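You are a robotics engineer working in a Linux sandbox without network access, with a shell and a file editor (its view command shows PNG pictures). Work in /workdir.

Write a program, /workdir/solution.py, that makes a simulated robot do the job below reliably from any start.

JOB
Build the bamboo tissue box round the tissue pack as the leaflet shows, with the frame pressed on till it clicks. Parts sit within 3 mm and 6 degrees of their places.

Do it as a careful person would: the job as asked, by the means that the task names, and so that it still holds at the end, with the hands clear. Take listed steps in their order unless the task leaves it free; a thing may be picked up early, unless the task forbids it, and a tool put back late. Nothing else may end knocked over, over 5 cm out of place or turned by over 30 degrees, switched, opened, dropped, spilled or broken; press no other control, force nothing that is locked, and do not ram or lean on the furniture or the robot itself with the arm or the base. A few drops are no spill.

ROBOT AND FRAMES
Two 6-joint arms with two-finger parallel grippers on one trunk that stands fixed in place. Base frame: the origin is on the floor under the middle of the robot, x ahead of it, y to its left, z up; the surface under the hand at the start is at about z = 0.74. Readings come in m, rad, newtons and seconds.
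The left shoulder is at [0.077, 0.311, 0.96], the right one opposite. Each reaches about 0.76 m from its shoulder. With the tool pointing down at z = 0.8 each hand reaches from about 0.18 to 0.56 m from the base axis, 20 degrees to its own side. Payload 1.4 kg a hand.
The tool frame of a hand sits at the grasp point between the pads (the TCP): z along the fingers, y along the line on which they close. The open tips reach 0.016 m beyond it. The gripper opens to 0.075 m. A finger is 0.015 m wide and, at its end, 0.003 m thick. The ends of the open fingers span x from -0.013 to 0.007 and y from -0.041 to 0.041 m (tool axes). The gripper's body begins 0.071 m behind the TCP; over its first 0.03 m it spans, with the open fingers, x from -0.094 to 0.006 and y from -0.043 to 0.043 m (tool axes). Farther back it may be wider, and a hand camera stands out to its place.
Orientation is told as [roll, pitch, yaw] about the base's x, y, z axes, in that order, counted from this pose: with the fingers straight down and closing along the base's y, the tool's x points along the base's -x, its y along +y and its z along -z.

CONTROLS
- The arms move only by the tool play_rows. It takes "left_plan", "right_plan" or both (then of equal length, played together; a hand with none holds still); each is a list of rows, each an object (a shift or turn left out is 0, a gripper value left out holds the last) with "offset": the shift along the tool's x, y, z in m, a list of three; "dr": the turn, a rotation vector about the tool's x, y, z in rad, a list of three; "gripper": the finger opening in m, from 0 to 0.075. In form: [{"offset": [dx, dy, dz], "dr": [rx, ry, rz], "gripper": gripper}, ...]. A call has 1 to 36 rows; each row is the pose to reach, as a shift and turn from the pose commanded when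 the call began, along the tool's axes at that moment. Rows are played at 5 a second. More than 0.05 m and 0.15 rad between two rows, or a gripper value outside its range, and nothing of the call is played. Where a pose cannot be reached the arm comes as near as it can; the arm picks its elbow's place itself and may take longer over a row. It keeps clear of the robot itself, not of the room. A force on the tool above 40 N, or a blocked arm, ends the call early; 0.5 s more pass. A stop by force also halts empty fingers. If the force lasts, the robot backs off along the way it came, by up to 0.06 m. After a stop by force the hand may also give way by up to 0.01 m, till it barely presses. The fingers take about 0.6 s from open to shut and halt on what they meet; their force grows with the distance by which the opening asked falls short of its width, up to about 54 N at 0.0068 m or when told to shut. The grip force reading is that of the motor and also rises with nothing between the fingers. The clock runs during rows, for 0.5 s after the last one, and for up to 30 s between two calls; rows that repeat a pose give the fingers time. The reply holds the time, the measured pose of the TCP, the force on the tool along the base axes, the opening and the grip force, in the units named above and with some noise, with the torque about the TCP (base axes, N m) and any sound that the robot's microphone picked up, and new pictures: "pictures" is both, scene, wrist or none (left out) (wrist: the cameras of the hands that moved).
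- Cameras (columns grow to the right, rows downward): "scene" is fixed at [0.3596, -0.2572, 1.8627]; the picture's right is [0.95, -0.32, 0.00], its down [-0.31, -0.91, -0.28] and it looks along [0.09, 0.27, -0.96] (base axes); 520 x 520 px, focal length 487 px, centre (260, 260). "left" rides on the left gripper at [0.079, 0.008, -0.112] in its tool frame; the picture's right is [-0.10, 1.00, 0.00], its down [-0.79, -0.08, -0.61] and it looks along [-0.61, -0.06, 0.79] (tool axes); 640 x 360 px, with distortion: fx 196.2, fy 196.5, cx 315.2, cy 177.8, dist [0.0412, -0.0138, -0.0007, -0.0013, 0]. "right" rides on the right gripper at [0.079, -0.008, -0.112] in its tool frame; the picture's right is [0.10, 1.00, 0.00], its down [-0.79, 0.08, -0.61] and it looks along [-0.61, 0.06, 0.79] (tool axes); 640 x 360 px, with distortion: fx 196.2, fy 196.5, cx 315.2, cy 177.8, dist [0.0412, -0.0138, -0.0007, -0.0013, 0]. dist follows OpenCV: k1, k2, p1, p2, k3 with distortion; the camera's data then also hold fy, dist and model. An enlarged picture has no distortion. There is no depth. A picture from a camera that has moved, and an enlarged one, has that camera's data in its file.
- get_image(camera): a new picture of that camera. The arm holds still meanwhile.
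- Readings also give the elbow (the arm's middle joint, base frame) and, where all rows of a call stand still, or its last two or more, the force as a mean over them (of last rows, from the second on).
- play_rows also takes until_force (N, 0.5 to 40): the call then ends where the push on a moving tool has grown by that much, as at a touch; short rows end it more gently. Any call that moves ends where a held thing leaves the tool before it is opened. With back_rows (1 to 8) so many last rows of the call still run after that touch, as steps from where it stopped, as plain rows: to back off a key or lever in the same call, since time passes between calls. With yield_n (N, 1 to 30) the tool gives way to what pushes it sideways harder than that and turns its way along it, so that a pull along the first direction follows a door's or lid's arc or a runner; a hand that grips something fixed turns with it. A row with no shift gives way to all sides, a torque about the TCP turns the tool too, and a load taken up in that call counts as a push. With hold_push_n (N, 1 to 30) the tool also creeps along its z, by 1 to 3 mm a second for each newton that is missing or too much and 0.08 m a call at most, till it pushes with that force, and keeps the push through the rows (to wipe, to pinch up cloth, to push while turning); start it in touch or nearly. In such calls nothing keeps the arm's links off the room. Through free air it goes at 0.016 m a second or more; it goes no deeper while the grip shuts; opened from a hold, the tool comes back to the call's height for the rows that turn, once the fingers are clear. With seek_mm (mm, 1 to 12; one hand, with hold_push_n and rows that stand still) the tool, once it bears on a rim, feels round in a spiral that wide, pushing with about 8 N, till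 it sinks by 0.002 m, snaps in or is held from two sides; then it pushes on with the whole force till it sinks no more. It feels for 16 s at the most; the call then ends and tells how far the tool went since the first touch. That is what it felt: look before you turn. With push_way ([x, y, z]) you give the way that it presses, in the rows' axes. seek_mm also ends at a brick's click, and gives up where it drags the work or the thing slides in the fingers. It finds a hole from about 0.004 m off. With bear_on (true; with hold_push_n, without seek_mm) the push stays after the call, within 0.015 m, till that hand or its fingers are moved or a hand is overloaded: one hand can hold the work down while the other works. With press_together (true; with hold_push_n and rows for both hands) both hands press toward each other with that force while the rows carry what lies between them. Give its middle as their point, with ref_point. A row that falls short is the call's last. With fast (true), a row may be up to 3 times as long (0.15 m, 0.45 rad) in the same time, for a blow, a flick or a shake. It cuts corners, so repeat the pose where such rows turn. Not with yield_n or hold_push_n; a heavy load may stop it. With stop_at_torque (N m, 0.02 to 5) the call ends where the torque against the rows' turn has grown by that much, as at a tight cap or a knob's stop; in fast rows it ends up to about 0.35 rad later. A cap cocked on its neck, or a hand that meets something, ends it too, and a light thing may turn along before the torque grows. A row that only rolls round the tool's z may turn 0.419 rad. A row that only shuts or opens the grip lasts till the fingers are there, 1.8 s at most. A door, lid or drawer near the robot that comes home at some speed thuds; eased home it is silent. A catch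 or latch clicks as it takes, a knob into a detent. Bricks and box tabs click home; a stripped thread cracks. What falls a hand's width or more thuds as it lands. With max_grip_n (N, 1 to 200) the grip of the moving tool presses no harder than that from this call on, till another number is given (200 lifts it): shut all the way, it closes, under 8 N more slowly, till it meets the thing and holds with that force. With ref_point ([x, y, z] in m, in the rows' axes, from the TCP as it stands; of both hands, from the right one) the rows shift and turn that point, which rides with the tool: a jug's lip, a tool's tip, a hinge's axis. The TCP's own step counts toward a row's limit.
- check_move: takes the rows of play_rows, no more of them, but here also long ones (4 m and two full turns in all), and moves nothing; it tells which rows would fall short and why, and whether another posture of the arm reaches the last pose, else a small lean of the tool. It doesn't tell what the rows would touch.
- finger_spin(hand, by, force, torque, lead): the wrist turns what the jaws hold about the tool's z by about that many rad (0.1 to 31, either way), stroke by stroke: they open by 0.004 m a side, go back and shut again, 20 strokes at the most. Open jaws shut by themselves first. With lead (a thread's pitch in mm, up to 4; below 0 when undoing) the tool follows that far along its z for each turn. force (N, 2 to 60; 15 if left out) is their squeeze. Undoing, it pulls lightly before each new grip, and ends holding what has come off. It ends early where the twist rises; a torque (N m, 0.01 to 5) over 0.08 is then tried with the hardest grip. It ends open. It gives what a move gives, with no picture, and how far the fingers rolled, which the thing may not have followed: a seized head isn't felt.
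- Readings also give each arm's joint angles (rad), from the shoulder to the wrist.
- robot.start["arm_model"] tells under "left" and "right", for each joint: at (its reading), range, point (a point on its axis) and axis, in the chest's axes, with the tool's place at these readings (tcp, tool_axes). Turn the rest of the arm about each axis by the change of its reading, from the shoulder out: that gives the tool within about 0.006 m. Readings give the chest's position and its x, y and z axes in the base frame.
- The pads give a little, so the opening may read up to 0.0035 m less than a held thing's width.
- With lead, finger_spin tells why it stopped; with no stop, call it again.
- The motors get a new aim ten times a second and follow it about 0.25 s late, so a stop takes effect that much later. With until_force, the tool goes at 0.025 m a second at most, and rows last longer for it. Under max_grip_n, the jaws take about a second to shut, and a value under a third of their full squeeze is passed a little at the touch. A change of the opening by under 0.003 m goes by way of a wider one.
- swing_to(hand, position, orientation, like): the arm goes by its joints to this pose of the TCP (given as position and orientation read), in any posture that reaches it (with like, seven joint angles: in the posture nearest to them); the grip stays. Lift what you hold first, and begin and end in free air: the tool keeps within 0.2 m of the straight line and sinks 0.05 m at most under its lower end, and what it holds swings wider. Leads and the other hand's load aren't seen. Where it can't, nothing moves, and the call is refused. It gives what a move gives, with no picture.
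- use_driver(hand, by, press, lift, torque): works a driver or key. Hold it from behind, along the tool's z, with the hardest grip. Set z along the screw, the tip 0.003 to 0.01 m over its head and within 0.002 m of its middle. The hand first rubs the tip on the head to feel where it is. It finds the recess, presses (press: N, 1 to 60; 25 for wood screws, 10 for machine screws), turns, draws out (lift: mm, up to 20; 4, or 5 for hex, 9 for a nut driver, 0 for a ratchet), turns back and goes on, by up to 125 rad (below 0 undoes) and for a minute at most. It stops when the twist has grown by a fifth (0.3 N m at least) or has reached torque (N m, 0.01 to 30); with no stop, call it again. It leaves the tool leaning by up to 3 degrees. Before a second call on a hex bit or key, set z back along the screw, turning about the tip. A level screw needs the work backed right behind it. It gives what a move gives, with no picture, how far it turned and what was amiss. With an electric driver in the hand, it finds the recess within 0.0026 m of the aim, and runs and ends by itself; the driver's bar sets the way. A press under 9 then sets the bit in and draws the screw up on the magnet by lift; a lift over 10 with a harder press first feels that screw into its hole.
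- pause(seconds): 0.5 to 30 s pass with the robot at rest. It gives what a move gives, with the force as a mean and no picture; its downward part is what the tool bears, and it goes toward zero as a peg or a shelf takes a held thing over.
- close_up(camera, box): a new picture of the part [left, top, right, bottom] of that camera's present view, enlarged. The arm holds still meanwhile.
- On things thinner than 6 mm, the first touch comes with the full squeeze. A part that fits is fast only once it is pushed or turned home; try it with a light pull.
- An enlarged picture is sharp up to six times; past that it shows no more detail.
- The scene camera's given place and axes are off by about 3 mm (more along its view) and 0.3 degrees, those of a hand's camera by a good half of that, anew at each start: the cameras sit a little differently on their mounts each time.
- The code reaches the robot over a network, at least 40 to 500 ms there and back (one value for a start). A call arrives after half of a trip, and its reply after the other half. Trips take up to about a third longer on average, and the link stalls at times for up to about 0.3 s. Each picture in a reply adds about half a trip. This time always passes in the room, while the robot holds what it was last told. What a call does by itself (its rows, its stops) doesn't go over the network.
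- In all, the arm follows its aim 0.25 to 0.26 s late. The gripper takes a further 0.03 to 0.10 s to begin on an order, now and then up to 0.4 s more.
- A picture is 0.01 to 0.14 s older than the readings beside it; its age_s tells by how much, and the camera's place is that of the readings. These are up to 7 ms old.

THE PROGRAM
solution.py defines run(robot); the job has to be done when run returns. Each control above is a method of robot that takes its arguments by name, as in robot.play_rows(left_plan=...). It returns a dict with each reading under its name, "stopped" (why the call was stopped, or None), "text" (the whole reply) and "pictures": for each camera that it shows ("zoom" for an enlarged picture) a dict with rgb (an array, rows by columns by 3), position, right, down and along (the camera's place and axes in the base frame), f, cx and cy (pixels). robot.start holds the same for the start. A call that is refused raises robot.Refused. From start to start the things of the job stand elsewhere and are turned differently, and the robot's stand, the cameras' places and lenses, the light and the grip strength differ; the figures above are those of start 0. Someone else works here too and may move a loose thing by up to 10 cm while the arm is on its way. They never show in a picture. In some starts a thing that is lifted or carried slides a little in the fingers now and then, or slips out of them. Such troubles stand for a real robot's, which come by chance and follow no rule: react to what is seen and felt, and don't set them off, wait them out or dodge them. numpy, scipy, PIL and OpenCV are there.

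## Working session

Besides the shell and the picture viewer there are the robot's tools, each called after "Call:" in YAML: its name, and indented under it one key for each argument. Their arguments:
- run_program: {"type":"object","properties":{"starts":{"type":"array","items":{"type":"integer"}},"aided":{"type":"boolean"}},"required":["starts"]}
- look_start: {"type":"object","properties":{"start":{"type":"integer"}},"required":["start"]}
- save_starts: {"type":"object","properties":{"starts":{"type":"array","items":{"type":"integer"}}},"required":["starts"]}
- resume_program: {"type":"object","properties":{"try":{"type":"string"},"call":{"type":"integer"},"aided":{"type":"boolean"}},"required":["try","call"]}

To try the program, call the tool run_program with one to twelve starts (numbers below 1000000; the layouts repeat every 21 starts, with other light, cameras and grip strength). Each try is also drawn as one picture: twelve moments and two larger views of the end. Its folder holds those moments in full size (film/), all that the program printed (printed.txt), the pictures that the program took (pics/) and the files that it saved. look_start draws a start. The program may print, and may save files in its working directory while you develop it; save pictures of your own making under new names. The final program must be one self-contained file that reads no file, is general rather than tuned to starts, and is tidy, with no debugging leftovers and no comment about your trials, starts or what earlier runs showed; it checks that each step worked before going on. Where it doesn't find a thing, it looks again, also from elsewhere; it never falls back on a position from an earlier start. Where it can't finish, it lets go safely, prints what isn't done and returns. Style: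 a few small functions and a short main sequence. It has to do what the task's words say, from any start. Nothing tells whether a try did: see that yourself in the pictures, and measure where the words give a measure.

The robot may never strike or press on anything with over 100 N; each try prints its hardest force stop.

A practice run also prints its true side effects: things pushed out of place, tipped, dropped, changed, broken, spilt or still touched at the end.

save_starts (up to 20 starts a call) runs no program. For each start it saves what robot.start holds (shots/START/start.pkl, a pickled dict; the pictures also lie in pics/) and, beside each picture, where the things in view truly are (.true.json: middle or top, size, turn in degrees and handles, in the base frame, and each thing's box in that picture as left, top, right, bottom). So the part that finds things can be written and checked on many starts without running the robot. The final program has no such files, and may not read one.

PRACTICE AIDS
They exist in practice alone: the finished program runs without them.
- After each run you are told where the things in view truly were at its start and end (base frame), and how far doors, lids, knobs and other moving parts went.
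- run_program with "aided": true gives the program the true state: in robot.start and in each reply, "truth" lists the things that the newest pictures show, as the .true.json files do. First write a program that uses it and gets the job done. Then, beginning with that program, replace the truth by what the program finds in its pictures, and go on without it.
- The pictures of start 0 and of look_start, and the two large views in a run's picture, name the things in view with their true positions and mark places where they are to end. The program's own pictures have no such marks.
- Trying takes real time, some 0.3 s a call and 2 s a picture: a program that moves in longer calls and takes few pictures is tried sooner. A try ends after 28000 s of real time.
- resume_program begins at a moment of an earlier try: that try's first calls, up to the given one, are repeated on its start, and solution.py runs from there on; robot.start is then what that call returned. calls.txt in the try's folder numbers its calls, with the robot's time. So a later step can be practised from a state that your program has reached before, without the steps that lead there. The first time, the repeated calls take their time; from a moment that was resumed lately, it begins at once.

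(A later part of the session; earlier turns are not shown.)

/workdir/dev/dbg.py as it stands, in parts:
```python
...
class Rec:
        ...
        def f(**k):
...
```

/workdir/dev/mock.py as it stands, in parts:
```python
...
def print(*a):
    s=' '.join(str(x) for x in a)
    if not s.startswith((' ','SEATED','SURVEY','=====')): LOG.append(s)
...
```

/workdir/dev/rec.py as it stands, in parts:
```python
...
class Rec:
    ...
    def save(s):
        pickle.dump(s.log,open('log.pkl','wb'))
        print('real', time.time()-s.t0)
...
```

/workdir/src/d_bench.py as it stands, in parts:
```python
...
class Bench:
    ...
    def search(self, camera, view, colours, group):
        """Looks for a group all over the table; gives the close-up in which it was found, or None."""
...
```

```bash
cd /workdir; cat > dev/rec.sh <<'EOF'
#!/bin/bash
# recovery log of a run dir: from DROP on
grep -E "^DROP|TROUBLE|find_at|anywhere|HOME|STANDUP|Stopped|SEATED|PULL|TOW|Traceback|Error|heard|=====|PRESS|grooves" $1/out.txt | sed -e 's/  */ /g' -e 's/^ *#.*\(heard[^]]*\).*/\1/' | cut -c1-${2:-110} | awk '/^=====/{printf "\n%s: ",$2;next}/^DROP/{printf "\n  "}{printf "%s | ",$0}END{print ""}'
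EOF
chmod +x dev/rec.sh; for s in 34 35 45 48 39; do echo "#### $s"; dev/rec.sh runs/025_start$s | cut -c1-2600; done
```

```text
#### 34
grooves [0.81 0.86 0.94 0.89] | grooves [0.84 0.75 0.83 0.92] | grooves [0.88 0.77 0.84 0.94] | grooves [0.88 0.73 0.59 0.7 ] | TROUBLE the board is not where it was | 
pack: SEATED pack True [-1.3 0.5 -1.1 0. -0. -0. ] | 
post: grooves [0.93 0.88 0.81 0.88] | 
  DROP post start | heard: thud' | TROUBLE the way is out of reach | 
post: TROUBLE the post is not where it was | 
post: TROUBLE the post is not where it was | 
post: TROUBLE the post is not where it was | 
post: TROUBLE the post is not where it was | Stopped ('post',) the post is not where it was | 
#### 35
grooves [0.7 0.9 0.95 0.77] | grooves [0.91 0.85 0.92 0.96] | grooves [0.9 0.84 0.91 0.95] | grooves [0.91 0.84 0.68 0.76] | 
pack: SEATED pack True [ 0.4 -0.7 -1.1 -0.2 -0.6 -0.3] | 
post: grooves [0.93 0.7 0.66 0.88] | 
  DROP post start | TROUBLE the post slipped out |  find_at post [(0.0, 1)] |  find_at post [(0.51, 3), (0.45, 4), (0.15, 4), (0.33, 3), (0.25, 5), (0.23, 4), (0.18, 4), (0.25, 5), (0.32,  |  find_at post [(0.43, 20), (0.16, 2), (0.46, 18), (0.43, 19)] | grooves [0.31 0.36 0.49 0.39 0.39 0.48 0.35 0.31] |  anywhere post 43.0 0.49 [ 796.86 -159.96 750.52] False | grooves [0.36 0.3 0.38 0.48 0.5 0.39 0.31 0.37] |  anywhere post 39.3 0.5 [ 801.02 -164.1 740.73] False | grooves [0.52 0.47 0.53 0.54 0.54 0.52 0.48 0.52] |  anywhere post 36.2 0.54 [829.18 121.43 765. ] False | grooves [0.37 0.37 0.5 0.46 0.45 0.45 0.4 0.34] |  anywhere post 30.6 0.5 [789.04 63.85 752.34] False | grooves [0.29 0.32 0.43 0.37] |  anywhere post 23.0 0.43 [794.55 -94.11 748.62] True |  find_at post [(0.0, 2)] |  find_at post [(0.17, 8), (0.27, 6), (0.23, 9), (0.3, 6), (0.28, 4), (0.25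, 4), (0.19, 5), (0.26, 4), (0.3, 1) |  find_at post [(0.44, 20), (0.2, 2), (0.43, 19), (0.43, 19)] | grooves [0.3 0.36 0.5 0.38 0.39 0.47 0.35 0.31] |  anywhere post 42.9 0.5 [ 797.33 -159.91 749.29] False | grooves [0.36 0.3 0.38 0.48 0.51 0.39 0.31 0.37] |  anywhere post 39.3 0.51 [ 801.31 -164.09 740.01] False | grooves [0.52 0.46 0.49 0.54 0.56 0.45 0.48 0.52] |  anywhere post 36.2 0.56 [831.25 121.71 758.53] False | grooves [0.38 0.4 0.54 0.46 0.47 0.49 0.4 0.35] |  anywhere post 30.8 0.54 [788.45 65.18 754.76] False | grooves [0.28 0.32 0.44 0.35] |  anywhere post 23.0 0.44 [794.48 -94.05 748.31] True | 
post: TROUBLE the post is not where it was |  find_at post [(0.0, 1)] |  find_at post [(0.31, 6), (0.27, 6), (0.15, 4), (0.31, 5), (0.29, 4), (0.22, 4), (0.19, 4), (0.27, 5), (0.32,  |  find_at post [(0.43, 20), (0.18, 2), (0.46, 18), (0.42, 19)] | grooves [0.31 0.37 0.5 0.38 0.39 0.47 0.35 0.31] |  anywhere post 43.7 0.5 [ 797.28 -159.98 749.43] False | grooves [0.36 0.31 0.39 0.48 0.5 0.39 0.31 0.38] |  anywhere post 39.8 0.5 [ 801.49 -164.09 739.75] False | grooves [0.54 0.48 0.51 0.54 0.59 0.51 0.49 0.54] |  anywhere post 36.0 0.59 [828.05 120.89 765.16] False | grooves [0.38 0.43 0.5 0.49 0.51 0.51 0.36 0.37] |  anywhere post 30.7 0.51 [808.39 132.38 751. ] False | grooves [0.28 0.31 0.45 0.36] |  anywhere post 23.2 0.45 [795.58 -94.03 745.64] True |  find_at post [(0.0, 2)] |  find_at post [(0.46, 3), (0.16, 6), (0.16, 4), (0.3, 6), (0.3, 5), (0.24, 4), (0.18, 5), (0.23, 5), (0.29, 1) |  find_at post [(0.44, 20), (0.18, 2), (0.45, 19), (0.42, 19)] | grooves [0.31 0.36 0.49 0.38 0.39 0.47 0.35 0.31] |  anywhere post 42.9 0.49 [ 797.24 -159.88 749.6 ] False | grooves [0.35 0.31 0.39 0.48 0.5 0.39 0.31 0.37] |  anywhere post 39.3 0.5 [ 801.38 -164.11 740. ] False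 | grooves [0.51 0.45 0.53 0.51 0.56 0.48 0.48 0.51] |  anywhere post 36.2 0.56 [832.68 122.56 754.86] False | grooves [0.35 0.4 0.51 0.47 0.47 0.49 0.39 0.35] |  anywhere post 31.0 0.51 [788.53 63.55 753.52] False | grooves [0.29 0.32 0.42 0.36] |  anywhere post 22.9 0.42 [790.76 -94.14 746.86] True | 
post: TROUBLE the post is not where it was |  find_at post [(0.0, 2)] |  find_at post [(0.46, 1), (0.27, 6), (0.21, 8), (0.31, 7), (0.29, 5), (0.28, 4), (0.18, 4), (0.26, 5), (0.3, 1 |  find_at post [(0.43, 20), (0.16, 1), (0.46, 18), (0.44, 18)] | grooves [0.31 0.37 0.5 0.39 0.39 0.47 0.35 0.31] |  anywhere post 43.1 0.5 [ 797.17 -160.04 749.69] False | grooves [0.36 0.3 0.38 0.48 0.5 0.39 0.31 0.37] |  anywhere post 39.5 0.5 [ 801.45 -164.15 739.89] False | grooves [0.51 0.43 0.49 0.54 0.51 0.48 0.48 0.52] |  anywhere post 36.2 0.54 [812.11 48.93 755.6 ] False | grooves [0.43 0.43 0.51 0.47 0.47 0.48 0.38 0.43] |  anywhere post 30.8 0.51 [790.54 67.01 750.51] False | grooves [0.27 0.31 0.42 0.36] |  anywhere post 23.1 0.42 [791.53 -94.01 746.23] True |  find_at post [(0.0, 1)] |  find_at post [(0.46, 2), (0.15, 8), (0.17, 4), (0.48, 6), (0.29, 4), (0.22, 5), (0.21, 5), (0.25, 4), (0.28,  |  find_at post [(0.44, 20), (0.18, 2), (0.45, 18), (0.42, 18)] | grooves [0.3 0.37 0.5 0.38 0.39 0.47 0.37 0.31] |  anywhere post 43.0 0.5 [ 797.11 -159.97 749.85] False | grooves [0.36 0.3 0.38 0.48 0.5 0.39 0.31 0.37] |  anywhere post 39.4 0.5 [ 801.06 -164.11 740.69] False | grooves [0.53 0.47 0.53 0.55 0.58 0.5 0.48 0.52] |  anywhere post 36.2 0.58 [827.43 120.45 766.35] False | grooves [0.36 0.4 0.49 0.45 0.46 0.49 0.39 0.37] |  anywhere post 30.9 0.49 [787.19 54.22 750.33] False | grooves [0.28 0.32 0.45 0.36] |  anywhere post 23.3 0.45 [795.37 -93.99 746.31] True | 
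post: TROUBLE the post is not where it was |  find_at post [(0.0, 1)] |  find_at post [(0.32, 6), (0.27, 6), (0.16, 5), (0.3, 5), (0.24, 5), (0.23, 5), (0.2, 5), (0.26, 5), (0.3, 1), |  find_at post [(0.43, 20), (0.15, 1), (0.46, 18), (0.43, 18)] | grooves [0.31 0.37 0.5 0.39 0.39 0.47 0.35 0.31] |  anywhere post 43.0 0.5 [ 797.09 -160.01 749.91] False | grooves [0.36 0.31 0.39 0.49 0.5 0.39 0.31 0.37] |  anywhere post 39.3 0.5 [ 801.13 -164.1 740.49] False | grooves [0.51 0.46 0.49 0.53 0.55 0.45 0.48 0.51] |  anywhere post 36.0 0.55 [832.18 121.96 755.98] False | grooves [0.37 0.37 0.5 0.46 0.46 0.49 0.38 0.34] |  anywhere post 30.7 0.5 [789.34 66.61 753.49] False | grooves [0.28 0.34 0.45 0.36] |  anywhere post 23.0 0.45 [795.36 -93.98 746.39] True |  find_at post [(0.0, 2)] |  find_at post [(0.17, 8), (0.27, 6), (0.21, 8), (0.31, 7), (0.28, 5), (0.24, 4), (0.21, 4), (0.26, 5), (0.29,  |  find_at post [(0.44, 19), (0.15, 2), (0.46, 18), (0.42, 19)] | grooves [0.31 0.36 0.49 0.38 0.39 0.47 0.35 0.31] |  anywhere post 43.1 0.49 [ 797.06 -159.96 750.06] False | grooves [0.36 0.31 0.39 0.49 0.51 0.39 0.31 0.37] |  anywhere post 39.4 0.51 [ 801.54 -164.09 739.43] False | grooves [0.51 0.47 0.49 0.55 0.55 0.46 0.5 0.51] |  anywhere post 36.2 0.55 [831.02 122.36 758.16] False | grooves [0.36 0.37 0.48 0.45 0.47 0.49 0.38 0.35] |  anywhere post 30.8 0.49 [810.94 124.89 741.23] False | grooves [0.28 0.32 0.43 0.35] |  anywhere post 23.0 0.43 [794.83 -94.04 747.59] True | 
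post: TROUBLE the post is not where it was | Stopped ('post',) the post is not where it was | 
#### 45
grooves [0.74 0.84 0.91 0.82] | grooves [0.85 0.94 0.88 0.78] | grooves [0.84 0.94 0.89 0.77] | grooves [0.92 0.68 0.62 0.85] | 
pack: PULL left [-90.8 -24.33 0. ] 0.75 | SEATED pack True [ 0.7 0.4 -1.2 0.1 -0.7 -0. ] | 
post: grooves [0.94 0.71 0.68 0.9 ] | 
  DROP post start | TROUBLE the post slipped out |  find_at post [(0.0, 0)] |  find_at post [(0.55, 5), (0.51, 5), (0.25, 3), (0.53, 5), (0.56, 5), (0.55, 5), (0.14, 1), (0.51, 5), (0.15,  |  find_at post [(0.72, 3), (0.84, 2), (0.92, 2), (0.8, 2)] | 
post: grooves [0.92 0.7 0.67 0.89] | 
  DROP post end | heard: thud' | TROUBLE the post slipped out |  find_at post [(0.42, 7)] |  find_at post [(0.58, 6), (0.49, 10), (0.21, 2), (0.38, 7), (0.55, 5), (0.55, 5), (0.14, 1), (0.51, 5), (0.36, |  find_at post [(0.18, 3), (0.21, 2), (0.21, 2), (0.18, 3)] | grooves [0.56 0.55 0.62 0.64 0.69 0.69 0.6 0.61] |  anywhere post 43.7 0.69 [ 595.22 -145.45 821.82] False | 
post: TROUBLE the post has fallen over and cannot be set up |  find_at post [(0.69, 1)] |  find_at post [(0.59, 6), (0.56, 6), (0.2, 2), (0.42, 10), (0.56, 5), (0.55, 5), (0.13, 0), (0.51, 5), (0.37,  |  find_at post [(0.18, 3), (0.17, 2), (0.17, 6), (0.18, 3)] | grooves [0.56 0.53 0.63 0.63 0.69 0.69 0.59 0.61] |  anywhere post 43.7 0.69 [ 594.07 -146.1 824.92] False | 
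post: TROUBLE the post has fallen over and cannot be set up |  find_at post [(0.71, 4)] |  find_at post [(0.59, 6), (0.5, 10), (0.23, 3), (0.41, 7), (0.55, 5), (0.55, 5), (0.12, 0), (0.51, 5), (0.36,  |  find_at post [(0.18, 3), (0.17, 3), (0.15, 5), (0.18, 3)] | grooves [0.56 0.53 0.61 0.63 0.7 0.7 0.6 0.62] |  anywhere post 43.5 0.7 [ 596.77 -146.1 817.01] False | 
post: TROUBLE the post has fallen over and cannot be set up |  find_at post [(0.68, 3)] |  find_at post [(0.59, 6), (0.49, 10), (0.22, 2), (0.39, 7), (0.55, 4), (0.55, 5), (0.13, 2), (0.51, 4), (0.37, |  find_at post [(0.18, 3), (0.19, 2), (0.19, 2), (0.18, 3)] | grooves [0.56 0.54 0.58 0.65 0.7 0.69 0.6 0.62] |  anywhere post 43.6 0.7 [ 595.93 -145.66 819.68] False | 
post: TROUBLE the post has fallen over and cannot be set up | Stopped ('post',) the post has fallen over and cannot be set up | 
#### 48
grooves [0.81 0.87 0.92 0.86] | grooves [0.91 0.95 0.91 0.86] | grooves [0.92 0.96 0.91 0.86] | grooves [0.93 0.77 0.7 0.88] | 
pack: SEATED pack True [-0.9 -0.4 -1.2 -1.3 0.5 -0.3] | 
post: grooves [0.87 0.64 0.59 0.8 ] | 
  DROP post start | TROUBLE the post slipped out |  find_at post [(0.1, 3)] |  find_at post [(0.41, 1), (0.36, 1), (0.35, 2), (0.35, 2), (0.21, 5), (0.42, 12), (0.17, 5), (0.19, 5), (0.54, |  find_at post [(0.78, 2), (0.86, 2), (0.93, 3), (0.87, 4)] | 
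post: grooves [0.91 0.64 0.6 0.85] | 
  DROP post end | heard: thud' | TROUBLE the post slipped out |  find_at post [(0.34, 4)] |  find_at post [(0.39, 2), (0.36, 2), (0.31, 4), (0.41, 2), (0.16, 2), (0.42, 10), (0.15, 2), (0.16, 3), (0.54, |  find_at post [(0.18, 5), (0.24, 5), (0.23, 5), (0.23, 6)] | grooves [0.82 0.81 0.75 0.75 0.93 0.9 0.94 0.95] |  anywhere post 66.6 0.95 [396.86 -79.4 744.02] False | 
post: STANDUP right 0.5 True -0.76 | grooves [0.95 0.93 0.88 0.92 0.81 0.77 0.77 0.81] | SEATED post True [-1. -0.8 -0.1 0.2 0.2 -0. ] | grooves [0.93 0.88 0.83 0.89] | 
  DROP post end | heard: thud' | TROUBLE the post slipped out |  find_at post [(0.34, 4)] |  find_at post [(0.37, 1), (0.37, 2), (0.35, 1), (0.37, 1), (0.17, 3), (0.42, 12), (0.14, 3), (0.15, 1), (0.54, |  find_at post [(0.19, 5), (0.15, 5), (0.2, 7), (0.2, 5)] | grooves [0.58 0.63 0.76 0.72 0.92 0.89 0.74 0.74] |  anywhere post 42.2 0.92 [ 280.17 -128.85 739.67] False | 
post: STANDUP right 0.5 False -1.0 | grooves [0.93 0.9 0.7 0.71 0.58 0.58 0.74 0.74] | STANDUP right 0.5 True -0.92 | grooves [0.93 0.92 0.7 0.7 0.56 0.56 0.74 0.73] | SEATED post True [ 0. 0.2 -0.1 0.1 0.1 0.3] | grooves [0.87 0.64 0.59 0.81] | SEATED post True [ 0.6 -0.1 -0.3 -0.5 0.4 0.4] | 
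post: grooves [0.93 0.88 0.81 0.88] | SEATED post True [ 0.3 -0.3 -0.5 -0.4 -0.4 -0.1] | 
post: grooves [0.91 0.85 0.77 0.84] | SEATED post True [ 2. -0.4 -2.4 -0.1 -0.4 -0.3] | 
post: grooves [0.91 0.68 0.63 0.84] | TROUBLE the post slipped out | Stopped ('post',) the post slipped out | 
#### 39
grooves [0.73 0.86 0.94 0.81] | grooves [0.85 0.75 0.84 0.92] | grooves [0.84 0.76 0.85 0.92] | grooves [0.91 0.84 0.62 0.69] | 
pack: TROUBLE the pack is not where it was | 
pack: SEATED pack True [ 0.2 -0.2 -1. -0.3 -0.4 0.2] | 
post: grooves [0.91 0.69 0.63 0.85] | 
  DROP post start | TROUBLE the post slipped out |  find_at post [(0.08, 2)] |  find_at post [(0.43, 5), (0.36, 8), (0.15, 5), (0.58, 3), (0.11, 4), (0.17, 3), (0.17, 3), (0.19, 3), (0.28,  |  find_at post [(0.67, 8), (0.86, 8), (0.96, 8), (0.79, 8)] | 
post: grooves [0.89 0.68 0.63 0.83] | 
  DROP post end | heard: thud' | TROUBLE the post slipped out |  find_at post [(0.35, 6)] |  find_at post [(0.36, 7), (0.55, 4), (0.15, 5), (0.57, 9), (0.13, 3), (0.17, 3), (0.17, 3), (0.16, 3), (0.24,  |  find_at post [(0.25, 5), (0.23, 6), (0.24, 2), (0.37, 6)] | grooves [0.77 0.73 0.93 0.93 0.77 0.77 0.6 0.65] |  anywhere post 74.7 0.93 [ 324.93 -107.15 747.9 ] False | 
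post: STANDUP left 0.5 False -1.0 | grooves [0.93 0.74 0.74 0.93 0.77 0.59 0.6 0.8 ] | STANDUP left 0.5 True -0.92 | grooves [0.93 0.7 0.7 0.94 0.78 0.63 0.72 0.85] | TROUBLE the post faces another way |  find_at post [(0.91, 2)] | 
post: STANDUP left 0.5 True -0.93 | grooves [0.95 0.94 0.71 0.71 0.53 0.65 0.77 0.67] | SEATED post True [-0.4 0.6 -0. -0.1 -0. 0.2] | grooves [0.88 0.95 0.9 0.82] | TROUBLE the post faces another way | 
post: grooves [0.88 0.65 0.6 0.82] | 
  DROP post end | heard: thud' | TROUBLE the post slipped out |  find_at post [(0.35, 5)] |  find_at post [(0.52, 7), (0.39, 4), (0.16, 6), (0.55, 7), (0.12, 5), (0.2, 2), (0.19, 2), (0.16, 3), (0.31, 2 |  find_at post [(0.3, 6), (0.28, 5), (0.25, 2), (0.23, 2)] | grooves [0.71 0.74 0.94 0.84 0.72 0.78 0.63 0.61] |  anywhere post 96.8 0.94 [ 262.87 -130.72 741.15] False | 
post: STANDUP left 0.5 False -0.96 | grooves [0.94 0.94 0.74 0.74 0.62 0.6 0.79 0.81] | TROUBLE the post faces another way |  find_at post [(0.82, 8)] | 
post: STANDUP left 0.5 False -0.96 | grooves [0.93 0.74 0.74 0.93 0.81 0.61 0.6 0.8 ] | STANDUP left 0.5 True -0.92 | grooves [0.77 0.59 0.58 0.78 0.61 0.46 0.46 0.61] | TROUBLE the post faces another way | Stopped ('post',) the post faces another way | 
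```

```bash
cd /workdir; cat > dev/rec.sh <<'EOF'
#!/bin/bash
# recovery log of a run dir: from DROP on
python3 - $1/out.txt <<'PY'
import sys,re
out='';prev=''
for l in open(sys.argv[1]):
    l=re.sub(r' +',' ',l.strip())
    if l.startswith('====='): l='\n'+l[6:]+':'
    elif l.startswith('find_at'): v=eval(l[l.index('['):]); l=f'at{max(v)}'
    elif l.startswith('#'):
        m=re.search(r"heard: [a-z ]*",l); l=m[0] if m else ('STOP' if 'stopped in' in l else '')
    elif l.startswith('look'): prev=l[:7]; l=''
    elif l.startswith('SEATED'): l='S'+('' if 'True' in l else 'x')+l[l.index('['):]
    elif l.startswith('TROUBLE'): l=f'«{prev[4:]} {l[12:]}»'
    elif not re.match('DROP|anywhere|HOME|STANDUP|Stopped|PULL|TOW|Trace|PRESS|SHIFTED|CLEAR|RAKE|Not tid|.*Error',l): l=''
    if l: out+=l+' '
print(out)
PY
EOF
for s in 25 32 30 31 33 26 40; do echo "#### $s"; dev/rec.sh runs/025_start$s | cut -c1-520 | uniq; done
```

```text
#### 25
STOP STOP 
pack: S[ 1. 0.5 -1.2 -0.3 -0.6 0.2] 
post: DROP post start heard: thud «024 post slipped out» at(0.0, 0) at(0.56, 3) at(0.34, 20) anywhere post 49.3 0.5 [ 600.09 -174. 829.85] False anywhere post 47.0 0.49 [956.58 449.13 746.44] False anywhere post 43.9 0.94 [489.4 431.16 739.36] False 
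post: STANDUP left 0.5 False -0.76 STANDUP left 0.5 True -0.92 S[-0.5 0. 0. -0.1 0. 0. ] DROP post end heard: thud «037 post slipped out» at(0.38, 2) at(0.53, 4) at(0.33, 19) anywhere post 81.5 0.96 [ 281.38 -117. 744.01] False 
post: STANDUP left 0.5 False -0.7 STANDUP left 0.5 True -0.92 S[ 0.7 0.4 -0.1 -0.1 0. -0.2] DROP post end heard: thud «050 post slipped out» at(0.37, 2) at(0.52, 4) at(0.31, 18) anywhere post 69.6 0.94 [ 318.55 -102.09 745.53] False 
post: STANDUP left 0.5 False -0.96 STOP STOP STANDUP left 0.5 True -0.92 «056 post faces another way» at(0.93, 12) 
post: STANDUP left 0.5 True -0.92 «058 post faces another way» at(0.93, 9) 
post: STANDUP left 0.5 True -0.93 S[-0.4 0. -0. -0.1 -0. -0.7] S[-0.5 -0.3 -1.6 -0.3 -0.4 0.1] 
post: S[ 1.3 -0.6 2.1 -0.4 0.3 -0.5] 
post: S[-0.4 0.4 -0.9 -0.4 0.2 0.5] 
post: S[ 0.6 -0.3 -1.6 -0.2 -0.2 -0.4] 
frame: DROP frame end «091 frame slipped out» at(0.92, 7) 
frame: HOME? frame [-0.7 1.8 5.5 1.9 -2.1 1.1] heard: snap S[ 0.2 0.2 0.7 -0. 0.3 0.2] 
lid: STOP STOP DROP lid end «107 lid slipped out» at(0.6, 6) at(0.61, 2) anywhere lid 83.6 0.61 [300.34 0.98 837.58] True anywhere lid 53.5 0.23 [282.05 -19.81 830.09] True anywhere lid 38.0 0.6 [ 607.76 -131.17 842.38] True anywhere lid 32.1 0.14 [310.38 8.64 838.29] True anywhere lid 26.5 0.67 [ 565.79 -105. 818.64] True 
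lid: «108 lid is not where it was» at(0.65, 2) at(0.61, 2) anywhere lid 83.6 0.61 [300.35 0.94 837.73] True anywhere lid 53.4 0.22 [282.67 -19.73 840.05] True anywhere lid 37.9 0.6 [ 607.73 -131.17 842.46] True anywhere lid 29.7 0.13 [310.84 10.18 835.26] True anywhere lid 22.9 0.54 [ 612.36 -126.28 817.33] True 
lid: «109 lid is not where it was» at(0.66, 2) at(0.61, 2) anywhere lid 83.5 0.61 [300.35 0.96 837.64] True anywhere lid 53.5 0.23 [283.04 -19.4 841.49] True anywhere lid 37.9 0.61 [ 607.73 -131.17 842.46] True anywhere lid 32.0 0.13 [313.43 10. 840.55] True anywhere lid 24.8 0.67 [ 565.85 -105.09 818.84] True 
lid: «110 lid is not where it was» at(0.65, 1) at(0.61, 2) anywhere lid 83.6 0.6 [300.33 0.96 837.67] True anywhere lid 53.4 0.25 [282.05 -19.76 829.07] True anywhere lid 38.0 0.61 [ 607.7 -131.18 842.55] True anywhere lid 32.0 0.12 [313.05 9.81 841.49] True anywhere lid 24.6 0.67 [ 565.81 -105.14 819.08] True 
lid: «111 lid is not where it was» Stopped ('lid',) the lid is not where it was 
#### 32
STOP «013 board slipped out» at(0.94, 20) anywhere board 157.3 0.93 [373.69 46.16 731.36] True 
pack: S[ 0.5 -0.8 -1. -0.5 -0.5 0.2] 
post: DROP post start heard: thud «027 post slipped out» at(0.0, 0) at(0.63, 2) at(0.92, 6) 
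post: DROP post end heard: thud «030 post slipped out» at(0.59, 1) at(0.62, 2) at(0.19, 5) anywhere post 86.3 0.93 [ 299.75 -124.71 739.23] False 
post: STANDUP right 0.5 True -0.92 «032 post faces another way» at(0.9, 10) 
post: STANDUP right 0.5 True -0.94 «034 post faces another way» at(0.9, 13) 
post: STANDUP right 0.5 True -0.93 DROP post start heard: thud «037 post slipped out» at(0.03, 2) at(0.63, 3) at(0.18, 5) anywhere post 87.3 0.92 [ 297.27 -124.8 739.54] False 
post: STANDUP right 0.5 True -0.92 S[ 0.8 -0.5 0.2 -0.2 0.6 -0.5] S[-0.6 0. -1.7 -0.6 -0.5 -0.1] 
post: S[ 0.4 -0.9 -0.8 -0.4 -0.3 0. ] 
post: S[ 0.7 -0.1 -1.7 -0.1 -0.2 -0.5] 
post: SHIFTED post S[-0.4 0.8 0.8 0.1 0.3 0.4] 
frame: DROP frame end «070 frame slipped out» at(0.92, 13) 
frame: HOME? frame [ 0.3 -0.2 1.4 0.1 -0.1 -0.5] PRESS 0 0.0495 heard: snap 
lid: DROP lid end «077 lid slipped out» at(0.65, 12) at(0.66, 7) anywhere lid 74.0 0.68 [300.79 1.41 831.4 ] True 
lid: HOME? lid [-0.1 1.1 -0. 0.1 -0.4 -0.4] 
#### 30
DROP board start heard: thud «013 board slipped out» at(0.06, 18) anywhere board 126.7 0.82 [519.57 63.39 738.14] True STOP 
pack: PULL left [-49.5 -85.74 0. ] 0.8 PULL left [-66.47 -66.47 0. ] 0.75 PULL left [-94. 0. 0.] 0.75 DROP pack end heard: thud «030 pack slipped out» at(0.97, 12) 
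pack: HOME? pack [ 0.9 1.1 -1.2 0.4 -0.6 0.7] 
post: DROP post start heard: thud «035 post slipped out» at(0.0, 0) at(0.49, 9) at(0.94, 4) 
post: S[-0.1 -0.1 -0.6 -0.3 0.2 0.3] 
post: S[ 0.2 -0.7 -0.4 -0.5 -0.2 0.1] 
post: S[ 0.9 -0.2 -0.8 0. -0.4 -0.2] 
post: S[-0.7 -0. 0.8 0.3 0.4 0.1] 
plate: DROP plate end «062 plate slipped out» at(0.66, 8) at(0.69, 7) anywhere plate 63.5 0.73 [305.36 -0.98 799.9 ] True 
plate: HOME? plate [ 1.8 -0.5 -0.6 0.3 -0.1 -0.1] 
short: DROP short start heard: thud «067 short slipped out» at(0.01, 3) at(0.3, 4) at(0.27, 1) anywhere short 29.4 0.59 [814.61 74.52 741.99] True anywhere short 23.2 0.48 [809.41 297.17 739.73] True anywhere short 21.3 0.49 [850.24 119.03 738.9 ] True anywhere short 19.1 0.51 [810.68 284.01 730.45] True anywhere short 17.4 0.34 [803.09 276.68 740.64] True at(0.01, 1) at(0.28, 5) at(0.29, 3) anywhere short 29.7 0.59 [814.59 74.52 742.17] True anywhere short 21.7 0.51 [851.1 119.15 741.7 ] True anywhere short 21.0 0
short: «068 short is not where it was» at(0.01, 2) at(0.3, 5) at(0.29, 3) anywhere short 29.3 0.59 [814.5 74.52 742.23] True anywhere short 23.2 0.46 [809.13 297.86 740.15] True anywhere short 21.3 0.5 [851.1 119.11 741.75] True anywhere short 19.2 0.52 [810.44 283.98 730.75] True anywhere short 17.3 0.37 [802.1 275.66 739.88] True at(0.01, 3) at(0.26, 5) at(0.27, 2) anywhere short 29.7 0.58 [820.18 75.27 739.17] True anywhere short 23.2 0.5 [809.22 296.35 739.63] True anywhere short 21.7 0.5 [850.26 119.04 738.94]
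short: «069 short is not where it was» at(0.01, 3) at(0.27, 5) at(0.29, 1) anywhere short 29.3 0.58 [820.69 75.34 737.95] True anywhere short 23.2 0.5 [810. 297.73 739.03] True anywhere short 21.4 0.5 [851.24 118.87 741.54] True anywhere short 19.1 0.5 [810.94 284.01 730.14] True anywhere short 17.4 0.31 [803.24 276.38 740.58] True at(0.01, 1) at(0.28, 5) at(0.27, 3) anywhere short 29.8 0.59 [814.77 74.55 741.86] True anywhere short 23.3 0.46 [808.84 296.76 740.22] True anywhere short 21.7 0.5 [850.31 119.01 738.81
short: «070 short is not where it was» at(0.0, 1) at(0.3, 5) at(0.29, 3) anywhere short 29.4 0.6 [814.77 74.56 741.95] True anywhere short 23.3 0.45 [809.06 297.46 740.1 ] True anywhere short 21.4 0.48 [850.26 119.02 738.91] True anywhere short 19.1 0.51 [810.77 284.02 730.36] True anywhere short 17.3 0.34 [801.98 275.47 739.5 ] True at(0.0, 1) at(0.27, 5) at(0.29, 3) anywhere short 29.7 0.6 [814.79 74.55 741.9 ] True anywhere short 23.3 0.47 [809.53 296.73 739.3 ] True anywhere short 21.6 0.51 [851.19 119.15 741.5
short: «071 short is not where it was» Stopped ('short',) the short is not where it was 
long: DROP long end «074 long slipped out» at(0.23, 2) at(0.29, 3) at(0.32, 3) anywhere long 31.1 0.65 [335.48 -30.86 806.68] True anywhere long 29.7 0.52 [330.27 -55.27 758. ] True anywhere long 22.1 0.43 [812.45 306.89 739.39] True anywhere long 19.2 0.4 [871.89 120.5 741.19] True anywhere long 17.4 0.48 [825.59 61.19 733.79] True at(0.22, 2) at(0.31, 3) at(0.32, 4) anywhere long 31.6 0.64 [336.56 -30.68 803.4 ] True anywhere long 29.5 0.51 [330.36 -55.48 756.86] True anywhere long 22.2 0.41 [812.2 305.46 741.67]
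long: «076 fingers did not close on the long» at(0.35, 2) at(0.32, 1) at(0.32, 3) anywhere long 31.0 0.64 [335.47 -30.85 806.72] True anywhere long 29.5 0.33 [334.21 -49.57 755.91] True anywhere long 22.1 0.42 [812.63 307.04 739.37] True anywhere long 19.2 0.41 [871.39 120.32 740.91] True anywhere long 18.3 0.32 [835.68 62.39 738.7 ] True at(0.35, 2) at(0.33, 3) at(0.33, 4) anywhere long 31.4 0.64 [336.74 -30.65 802.86] True anywhere long 29.4 0.51 [332.99 -52.77 755.08] True anywhere long 22.1 0.43 [812.07 307.5 7
long: «078 fingers did not close on the long» at(0.76, 9) 
long: «080 fingers did not close on the long» at(0.75, 3) 
long: «082 fingers did not close on the long» Stopped ('long',) the fingers did not close on the long 
frame: DROP frame start «085 frame slipped out» at(0.29, 30) at(0.42, 22) anywhere frame 136.9 0.99 [ 490.69 -347.2 737.75] True 
frame: S[-0.1 1.2 4.4 -1.3 0.1 0.1] PRESS 0 0.0495 PRESS 0 -0.0495 PRESS 0.0645 0 PRESS -0.0645 0 
#### 31
DROP board end heard: thud «013 board slipped out» at(0.92, 7) STOP STOP 
pack: PULL left [-45.9 26.5 0. ] 0.55 DROP pack end heard: thud «024 pack slipped out» at(0.98, 13) 
pack: HOME? pack [-0.3 -0.3 -1. 0.3 -0.5 -0.9] 
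post: DROP post start heard: thud «029 post slipped out» at(0.0, 0) at(0.55, 3) at(0.94, 7) 
post: S[-0.2 -0.3 -0.6 -0.7 0.3 -0.4] 
post: S[ 0.1 -0.4 0.3 -0.4 -0.4 0. ] 
post: S[ 1.4 -0.2 -2. 0.2 0.1 -0.3] 
post: S[-0.3 0.2 -0.6 0.2 -0.2 -0.1] 
plate: DROP plate end «056 plate slipped out» at(0.66, 1) at(0.67, 2) anywhere plate 58.4 0.63 [302.56 -1.04 805.09] True anywhere plate 50.6 0.27 [806.85 -21.09 740.75] True anywhere plate 46.3 0.3 [806.26 -41.34 741.8 ] True anywhere plate 34.4 0.51 [548.7 -83.05 835.68] True anywhere plate 25.3 0.24 [542.95 -90.52 827.54] True 
plate: HOME? plate [-0.3 -1.8 -0.1 0.2 0. 0.1] 
short: DROP short end «061 short slipped out» at(0.16, 2) at(0.9, 2) 
short: HOME? short [-2.1 4.3 5.8 -2.3 3. -3.8] S[-0.5 0.3 -0.3 -0.2 -0.2 -1.4] 
short: S[ 1. -0.5 0.4 0. -0.3 -0. ] 
long: DROP long start heard: thud «078 long slipped out» at(0.02, 2) at(0.23, 2) at(0.22, 4) anywhere long 21.7 0.36 [291.42 12.5 811.99] True anywhere long 21.6 0.94 [516.93 -58.41 755.84] True 
long: SHIFTED long SHIFTED board SHIFTED board STOP S[-0.1 0.1 0.3 -0. -0. 0.2] 
long: S[-1.2 -0.5 -0.8 0.3 -0.7 -0. ] S[-0.1 -0.7 -0.1 -0. -0.1 0.1] 
frame: DROP frame end «099 frame slipped out» at(0.66, 3) at(0.65, 6) anywhere frame 82.8 0.68 [302.77 1.53 836.49] True 
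frame: HOME? frame [ 0.1 0.8 5.6 -2.6 1.7 -0.4] «109 frame does not go in» STOP «109 frame slipped out» at(0.07, 11) at(0.41, 14) anywhere frame 91.1 0.81 [343.44 41.09 839.28] True 
frame: «117 frame does not go in» 
frame: «122 frame does not go in» 
frame: SHIFTED frame «127 frame does not go in» Stopped ('frame',) the frame does not go in STOP 
#### 33
DROP board end heard: thud «015 board slipped out» at(0.85, 4) STOP STOP 
pack: DROP pack end STOP «023 pack slipped out» at(0.07, 3) at(0.03, 3) anywhere pack 39.4 0.96 [681.57 356.22 735.85] True 
pack: PULL left [-90.8 -24.33 0. ] 0.75 S[-0.4 -0.2 -0.9 0.1 0.3 -0.3] 
post: DROP post start heard: thud «035 post slipped out» at(0.0, 2) at(0.5, 12) at(0.95, 9) 
post: S[ 0.3 -0.2 -0.5 -0.4 0.3 -0.7] 
post: S[ 0.9 -0.3 -0.4 -0.3 -0.4 0.3] 
post: S[ 0.6 1.7 4.7 0.1 -0.4 -0.8] 
post: S[-0.8 1.3 0.7 -0.1 0.1 -0.1] 
plate: DROP plate end «062 plate slipped out» at(0.79, 1) 
plate: «063 plate has been moved» at(0.8, 1) 
plate: HOME? plate [-0.8 -2.7 -0. 0.7 -0.3 -0. ] «066 plate has been moved» at(0.78, 2) 
plate: HOME? plate [-0.7 -2.7 -0.1 1.1 -0.3 -0.1] «069 plate has been moved» at(0.78, 2) 
plate: HOME? plate [-0.7 -2.8 0. 1.1 -0.5 -0.1] «072 plate has been moved» Stopped ('plate',) the plate has been moved 
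#### 26
DROP board start heard: thud «013 board slipped out» at(0.01, 4) anywhere board 121.4 0.91 [484.13 130.01 738.48] True STOP STOP 
pack: DROP pack end heard: thud «026 pack slipped out» at(0.98, 14) 
pack: HOME? pack [ 2.8 2.6 -0.9 0.1 -0.6 0.2] S[ 1.5 0.3 -1.2 -0.2 -0.7 -0. ] 
post: DROP post start «037 post slipped out» at(0.0, 0) at(0.53, 9) at(0.94, 5) 
post: S[ 0.2 -0.3 -0. -0.7 0.5 0.3] 
post: S[ 0.7 0.1 0.4 -0.6 -0.5 0.7] 
post: S[ 0.6 0.1 -1.3 -0.2 -0.2 0. ] 
post: S[-0.4 0.5 -0.2 0.2 0.1 0.1] 
plate: DROP plate end «064 plate slipped out» at(0.78, 2) 
plate: HOME? plate [ 0. 2.1 0.2 -0.1 0.5 0.1] «067 plate has been moved» at(0.82, 3) 
plate: HOME? plate [ 0.3 2.3 -0.5 0.1 -0.2 -0.2] S[ 0.1 -0.3 -0.2 0.2 -0. -0.1] 
short: DROP short start heard: thud «078 short slipped out» at(0.02, 4) at(0.5, 0) at(0.48, 1) anywhere short 32.1 0.57 [808.15 27.18 738.16] True anywhere short 24.6 0.36 [ 406.69 -132.19 735.63] True anywhere short 24.4 0.25 [ 454.06 -108.18 742.22] True anywhere short 24.3 0.28 [ 467.89 -134.87 737.89] True anywhere short 22.8 0.54 [809.58 231.86 740.49] True at(0.02, 4) at(0.5, 0) at(0.48, 1) anywhere short 32.0 0.57 [807.86 27.24 738.03] True anywhere short 24.6 0.37 [ 406.68 -132.2 735.63] True anywhere short
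short: «079 short is not where it was» at(0.02, 4) at(0.49, 0) at(0.47, 1) anywhere short 32.0 0.57 [807.92 27.2 737.88] True anywhere short 24.6 0.36 [ 406.68 -132.2 735.63] True anywhere short 24.3 0.27 [ 467.91 -134.76 738.06] True anywhere short 24.3 0.21 [ 454.14 -106.35 741.91] True anywhere short 22.8 0.47 [829.73 64.84 737. ] True at(0.02, 4) at(0.5, 0) at(0.48, 1) anywhere short 31.9 0.57 [807.76 27.25 737.86] True anywhere short 24.7 0.37 [ 406.68 -132.2 735.63] True anywhere short 24.4 0.35 [ 457.41 -167
short: «080 short is not where it was» at(0.02, 4) at(0.5, 0) at(0.47, 1) anywhere short 32.1 0.59 [807.52 27.28 737.76] True anywhere short 24.6 0.36 [ 406.68 -132.2 735.63] True anywhere short 24.3 0.28 [ 466.88 -136.38 739.44] True anywhere short 24.3 0.2 [ 453.91 -105.91 742.44] True anywhere short 22.7 0.53 [809.45 231.84 740.79] True at(0.01, 2) at(0.5, 0) at(0.47, 1) anywhere short 32.1 0.57 [807.91 27.21 737.94] True anywhere short 24.7 0.36 [ 406.68 -132.2 735.63] True anywhere short 24.5 0.35 [ 457.41 -16
short: «081 short is not where it was» at(0.01, 4) at(0.49, 0) at(0.47, 1) anywhere short 32.0 0.57 [808.15 27.18 738.13] True anywhere short 24.6 0.36 [ 406.69 -132.19 735.63] True anywhere short 24.3 0.2 [ 454.02 -106.25 741.75] True anywhere short 24.2 0.27 [ 470.09 -133.81 738.25] True anywhere short 22.7 0.47 [829.55 64.94 737.93] True at(0.02, 5) at(0.5, 0) at(0.2, 1) anywhere short 32.0 0.58 [808.03 27.21 738.2 ] True anywhere short 24.7 0.37 [ 406.67 -132.21 735.63] True anywhere short 24.4 0.35 [ 457.46 -1
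short: «082 short is not where it was» Stopped ('short',) the short is not where it was 
long: TOW right [-86.9 -23.3 0. 0. 0. 0. ] DROP long end «088 long slipped out» at(0.1, 3) at(0.92, 2) 
long: HOME? long [-0.8 -0.6 5.9 -0.2 0.5 -0.7] «098 long does not go in» 
long: «103 long does not go in» 
long: «108 long does not go in» 
long: «113 long does not go in» Stopped ('long',) the long does not go in STOP STOP STOP STOP 
frame: DROP frame start heard: thud «116 frame slipped out» at(0.29, 21) at(0.37, 8) anywhere frame 227.9 0.99 [ 536.63 -295.77 741.93] True 
frame: S[-0.6 0.6 4.9 -3. 1.1 0.1] PRESS 0 0.0495 PRESS 0 -0.0495 PRESS 0.0645 0 PRESS -0.0645 0 
#### 40
DROP board start heard: thud «013 board slipped out» at(0.08, 21) anywhere board 119.7 0.84 [596.89 129.01 740.83] True 
pack: DROP pack end heard: thud «021 pack slipped out» at(0.9, 11) 
pack: HOME? pack [ 1.3 2.1 -1.1 0.4 -0.5 -0.7] S[ 0. 0. -1.2 -0.2 -0.7 -0.5] 
post: DROP post start «032 post slipped out» at(0.56, 26) at(0.27, 2) at(0.96, 8) 
post: S[ 0. -0.7 0.1 -0.8 0.5 -0. ] 
post: S[ 0.7 -0.3 0.4 -0.5 -0.5 0.3] 
post: S[ 0.9 0.2 -1.2 0. -0.2 0.2] 
post: S[-0.3 0. 0.6 0.4 0.1 -0.1] 
plate: DROP plate end «059 plate slipped out» at(0.68, 5) at(0.74, 5) anywhere plate 58.5 0.92 [300.5 -3.02 802.93] True 
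plate: HOME? plate [ 0.4 -0. -0.1 -0.2 0.5 -0.6] 
short: DROP short start heard: thud «064 short slipped out» at(0.0, 0) at(0.31, 5) at(0.13, 6) anywhere short 21.4 0.69 [446.66 -74.1 762.64] True 
short: S[ 0. 0.6 -0. 0.1 0.1 -0.4] 
short: S[-0.1 0.1 0.2 0.2 -0. 0. ] 
long: S[-0.7 -0.2 0. -0.1 -0.1 0. ] DROP long end «085 long slipped out» at(0.06, 4) at(0.94, 3) 
long: HOME? long [ -0.7 -2.1 -16. -0.7 -0.7 -1.9] S[-0.1 3.2 0.3 1.9 0. 1.5] S[ 0.1 0.3 -0.1 0. 0. 2. ] 
long: TOW right [-65. -37.5 0. 0. 0. 0. ] «101 board is not where it was» 
long: «103 board is not where it was» 
long: «104 board is not where it was» 
long: «105 board is not where it was» Stopped ('long',) the board is not where it was S[-1.7 -0.4 -0.8 0.2 0.4 0.1] 
frame: DROP frame start heard: thud «112 frame slipped out» at(0.35, 27) at(0.41, 12) anywhere frame 153.4 0.99 [ 432. -299.37 739.96] True 
frame: «116 board is not where it was» 
frame: «117 board is not where it was» 
frame: «118 board is not where it was» 
frame: «119 board is not where it was» Stopped ('frame',) the board is not where it was 
```

```bash
cd /workdir; ls runs/025_start45/pics | grep -v json | tail -40 | tr '\n' ' '; echo; ls runs/025_start45 | grep -v look | tr '\n' ' '; grep -n "zoom\|close" runs/025_start45/calls.txt | sed -n 30,50p | cut -c1-150
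```

```text
208_zoom.png 209_zoom.png 210_zoom.png 212_zoom.png 213_zoom.png 214_zoom.png 216_zoom.png 217_scene.png 218_zoom.png 219_zoom.png 220_zoom.png 221_zoom.png 222_zoom.png 223_zoom.png 224_zoom.png 226_zoom.png 227_zoom.png 228_zoom.png 229_scene.png 230_zoom.png 231_zoom.png 232_zoom.png 233_zoom.png 234_zoom.png 235_zoom.png 236_zoom.png 238_zoom.png 239_zoom.png 240_zoom.png 241_scene.png 242_zoom.png 243_zoom.png 244_zoom.png 245_zoom.png 246_zoom.png 247_zoom.png 248_zoom.png 250_zoom.png 251_zoom.png 252_zoom.png 
calls.txt film film.png out.txt pics printed.txt scene134.pkl scene134.png scene171.pkl scene171.png scene182.pkl scene182.png scene193.pkl scene193.png scene204.pkl scene204.png scene5.pkl scene5.png solution.py 93:93 214.9 s close_up
99:99 222.6 s close_up
103:103 235.2 s close_up
106:106 239.4 s close_up
113:113 247.2 s close_up
117:117 267.3 s close_up
120:120 270.9 s close_up
126:126 278.8 s close_up
135:135 305.0 s close_up
136:136 305.5 s close_up
137:137 308.4 s close_up
140:140 326.1 s close_up
143:143 329.7 s close_up
149:149 338.5 s close_up
152:152 353.4 s close_up
155:155 357.9 s close_up
162:162 371.0 s close_up
172:172 397.8 s close_up
173:173 398.7 s close_up
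174:174 401.8 s close_up
175:175 402.6 s close_up
```

```bash
cd /workdir; python3 -c "
from PIL import Image; import numpy as np
L=[f'runs/025_start45/pics/{n}_zoom.png' for n in (245,248,250,252)]+['runs/025_start35/scene%s.png'%sorted(int(f[5:-4]) for f in __import__('os').listdir('runs/025_start35') if f.startswith('scene') and f.endswith('png'))[-1], 'runs/025_start45/pics/246_zoom.png']
I=[np.array(Image.open(p).convert('RGB').resize((520,520))) for p in L]
Image.fromarray(np.vstack([np.hstack(I[:3]),np.hstack(I[3:])])).save('/tmp/v.jpg',quality=88)"
```

```text
(no output)
```

View /tmp/v.jpg

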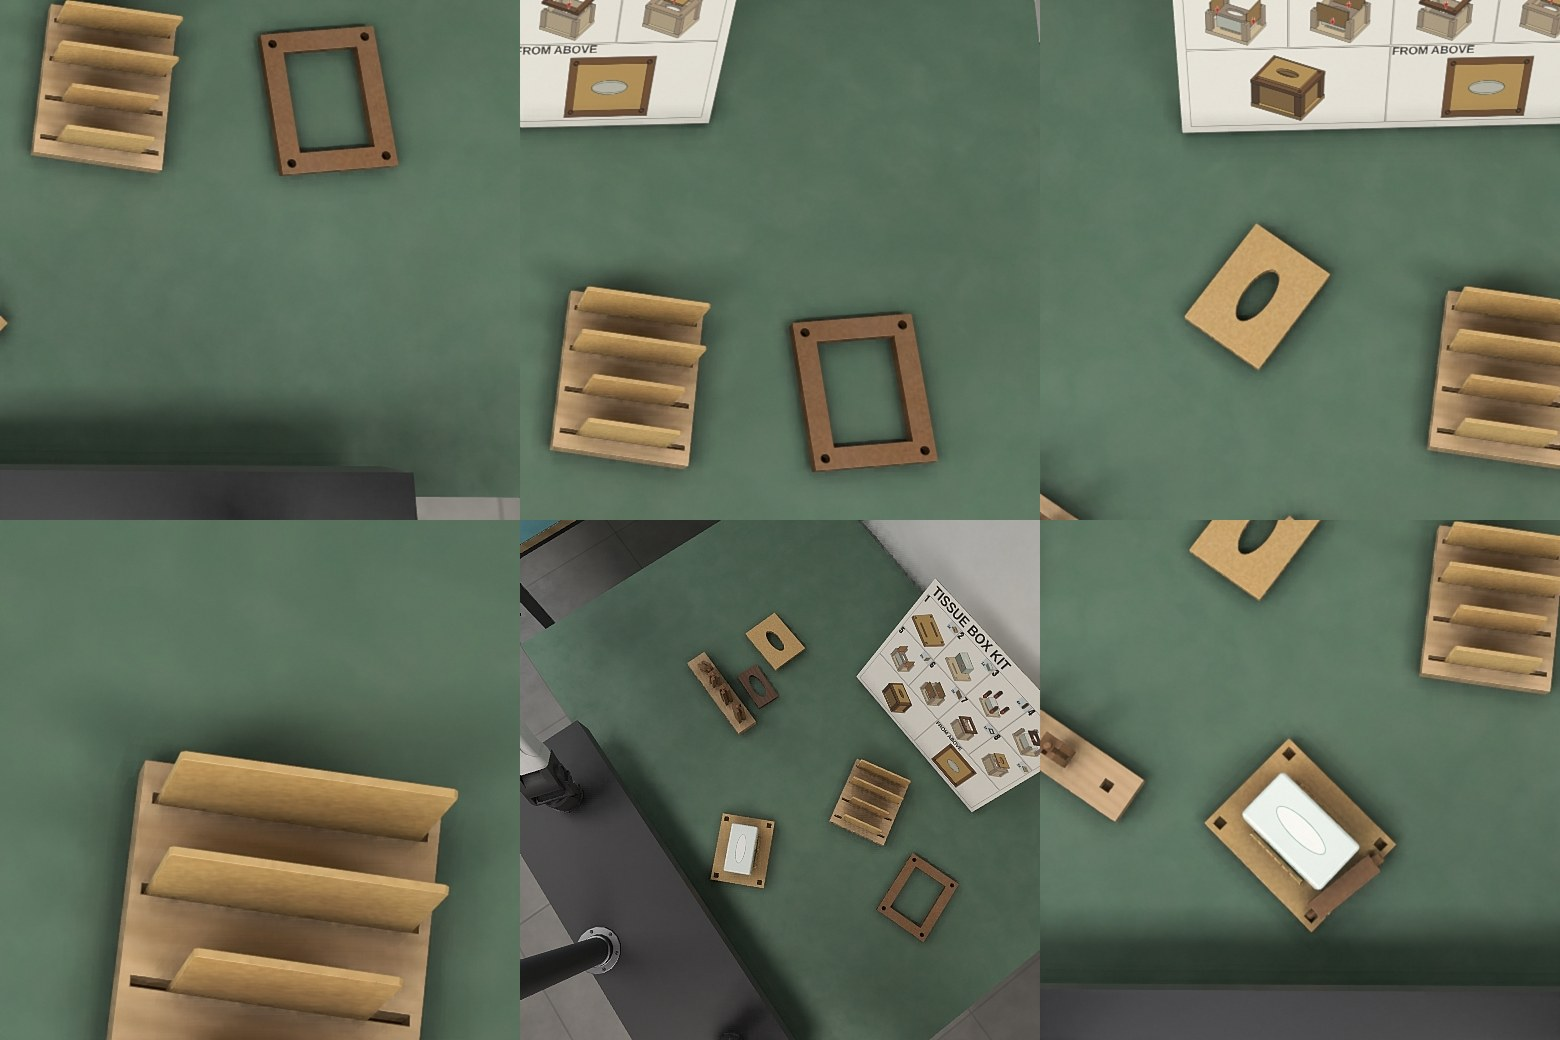

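```bash
cd /workdir; grep -n "" runs/025_start31/out.txt | awk -F: '/DROP frame/{f=1} f' | sed -e 's/  */ /g' | cut -c1-210 | sed -n 1,42p; python3 -c "
from PIL import Image; import numpy as np
L=[f'runs/025_start31/look{n:03d}.jpg' for n in (101,103,104,105)]+[f'runs/025_start40/look{n:03d}.jpg' for n in (86,87,89,90,93)]
I=[np.array(Image.open(p).convert('RGB').resize((560,315))) for p in L]
Image.fromarray(np.vstack([np.hstack(I[i:i+3]) for i in (0,3,6)])).save('/tmp/v.jpg',quality=88)"
```

```text
591:DROP frame end
592: #507 t1049.1 play_ r n26 [0.2588, 0.0365, 0.8992] F [-1.7, -2.0, -1.7] gap 0.0202 51.0 
593: #508 t1050.2 play_ r n1 [0.2585, 0.0363, 0.8996] F [-1.0, -1.3, 0.0] gap 0.0252 0.1 
594: #510 t1052.6 play_ r n1 [0.2587, 0.0354, 0.8987] F [0.3, 1.8, -0.7] gap 0.0 37.2 
595: #511 t1053.8 play_ r n1 [0.2587, 0.0353, 0.8992] F [-1.2, -0.6, 0.2] gap 0.0363 0.1 
596:TROUBLE the frame slipped out
597: #512 t1060.8 play_ r n31 [0.0121, -0.582, 0.9749] F [-0.6, -1.4, 0.1] gap 0.0363 0.2 
598:TRUTH board[298 2 751]y-1340t0 post[ 323 -113 755]y-1340t98 post[379 13 792]y-440t0 post[308 82 793]y460t0 post[219 -10 792]y1340t0 short[264 -54 799]y1350t8 short[344 47 793]y1360t0 long[334 -32 793]y-1340
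599:still lid 0.96 [-0.1 0.3 0. 0. -0. 0.1]
600:still stand 0.97 [ 0.3 -1.1 0. -0. -0. -0. ]
601:still rack 0.97 [ 0.2 -0.8 0. -0. 0. -0.2]
602:still board 0.74 [ 0.3 -0.2 0. -0. 0. -0. ]
603:search board [0.4 0.75 0.25 0.66 0.18 0.18] [0.48]
604:search board [0.4 0.75 0.25 0.66 0.18 0.18] [0.48]
605: find_at frame [(0.66, 3)]
606: find_at frame [(0.65, 6), (0.65, 6)]
607: anywhere frame 82.8 0.68 [302.77 1.53 836.49] True
608:SURVEY missing ['board'] []
609: #525 t1099.7 play_ l n13 [0.1777, 0.6719, 0.9588] F [-0.4, -2.8, -0.3] gap 0.016 0.0 
610: #526 t1103.1 play_ r n13 [0.1902, -0.669, 0.9546] F [-0.9, 2.8, -0.2] gap 0.0363 0.0 
611:TRUTH board[298 2 751]y-1340t0 post[ 323 -113 755]y-1340t98 post[379 13 792]y-440t0 post[308 82 793]y460t0 post[219 -10 792]y1340t0 short[264 -54 799]y1350t8 short[344 47 793]y1360t0 long[334 -32 793]y-1340
612:still board 0.64 [-0.1 -0.6 0. -0. 0. -0.2]
613:search board [0.36 0.71 0.28 0.65 0.18 0.18] [0.44]
614:search board [0.36 0.71 0.28 0.65 0.18 0.18] [0.61]
615:SURVEY missing ['board'] []
616: #530 t1117.9 play_ l n29 [0.3969, 0.201, 0.9925] F [2.0, -1.1, 1.0] gap 0.016 0.1 
617:still board 0.62 [ 1.5 -1.4 0. -0. 0. -1. ]
618:search board [0.14 0.16 0.05 0.09 0.23 0.2 ] [0.17]
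619:search board [0.14 0.16 0.05 0.09 0.23 0.2 ] [0.16]
620:SURVEY missing ['board'] []
621: #537 t1130.8 play_ l n9 [0.3949, 0.3626, 0.9931] F [0.7, -0.5, -0.6] gap 0.016 0.0 
622:still board 0.0 [0. 0. 0. 0. 0. 0.]
623:search board [0.17 0.15 0.11 0.14 0.05 0.05] [0.1]
624:search board [0.17 0.15 0.11 0.14 0.05 0.05] [0.12]
625:SURVEY missing ['board'] []
626: #544 t1144.5 play_ l n14 [0.3581, 0.0499, 0.9944] F [0.1, -0.2, 0.2] gap 0.016 0.0 
627:still board 0.62 [ 0.7 -0.4 0. -0. 0. -1.7]
628:search board [0.13 0.13 0.36 0.25 0.16 0.18] [0.2]
629:search board [0.13 0.13 0.36 0.25 0.16 0.18] [0.16]
630:SURVEY missing ['board'] []
631: #551 t1162.2 play_ l n31 [-0.0015, 0.5786, 0.9802] F [0.7, -1.5, -1.5] gap 0.016 0.0 
632: #552 t1168.9 play_ r n29 [0.3935, -0.1972, 0.9901] F [0.9, -0.4, 0.2] gap 0.0363 0.1 
```

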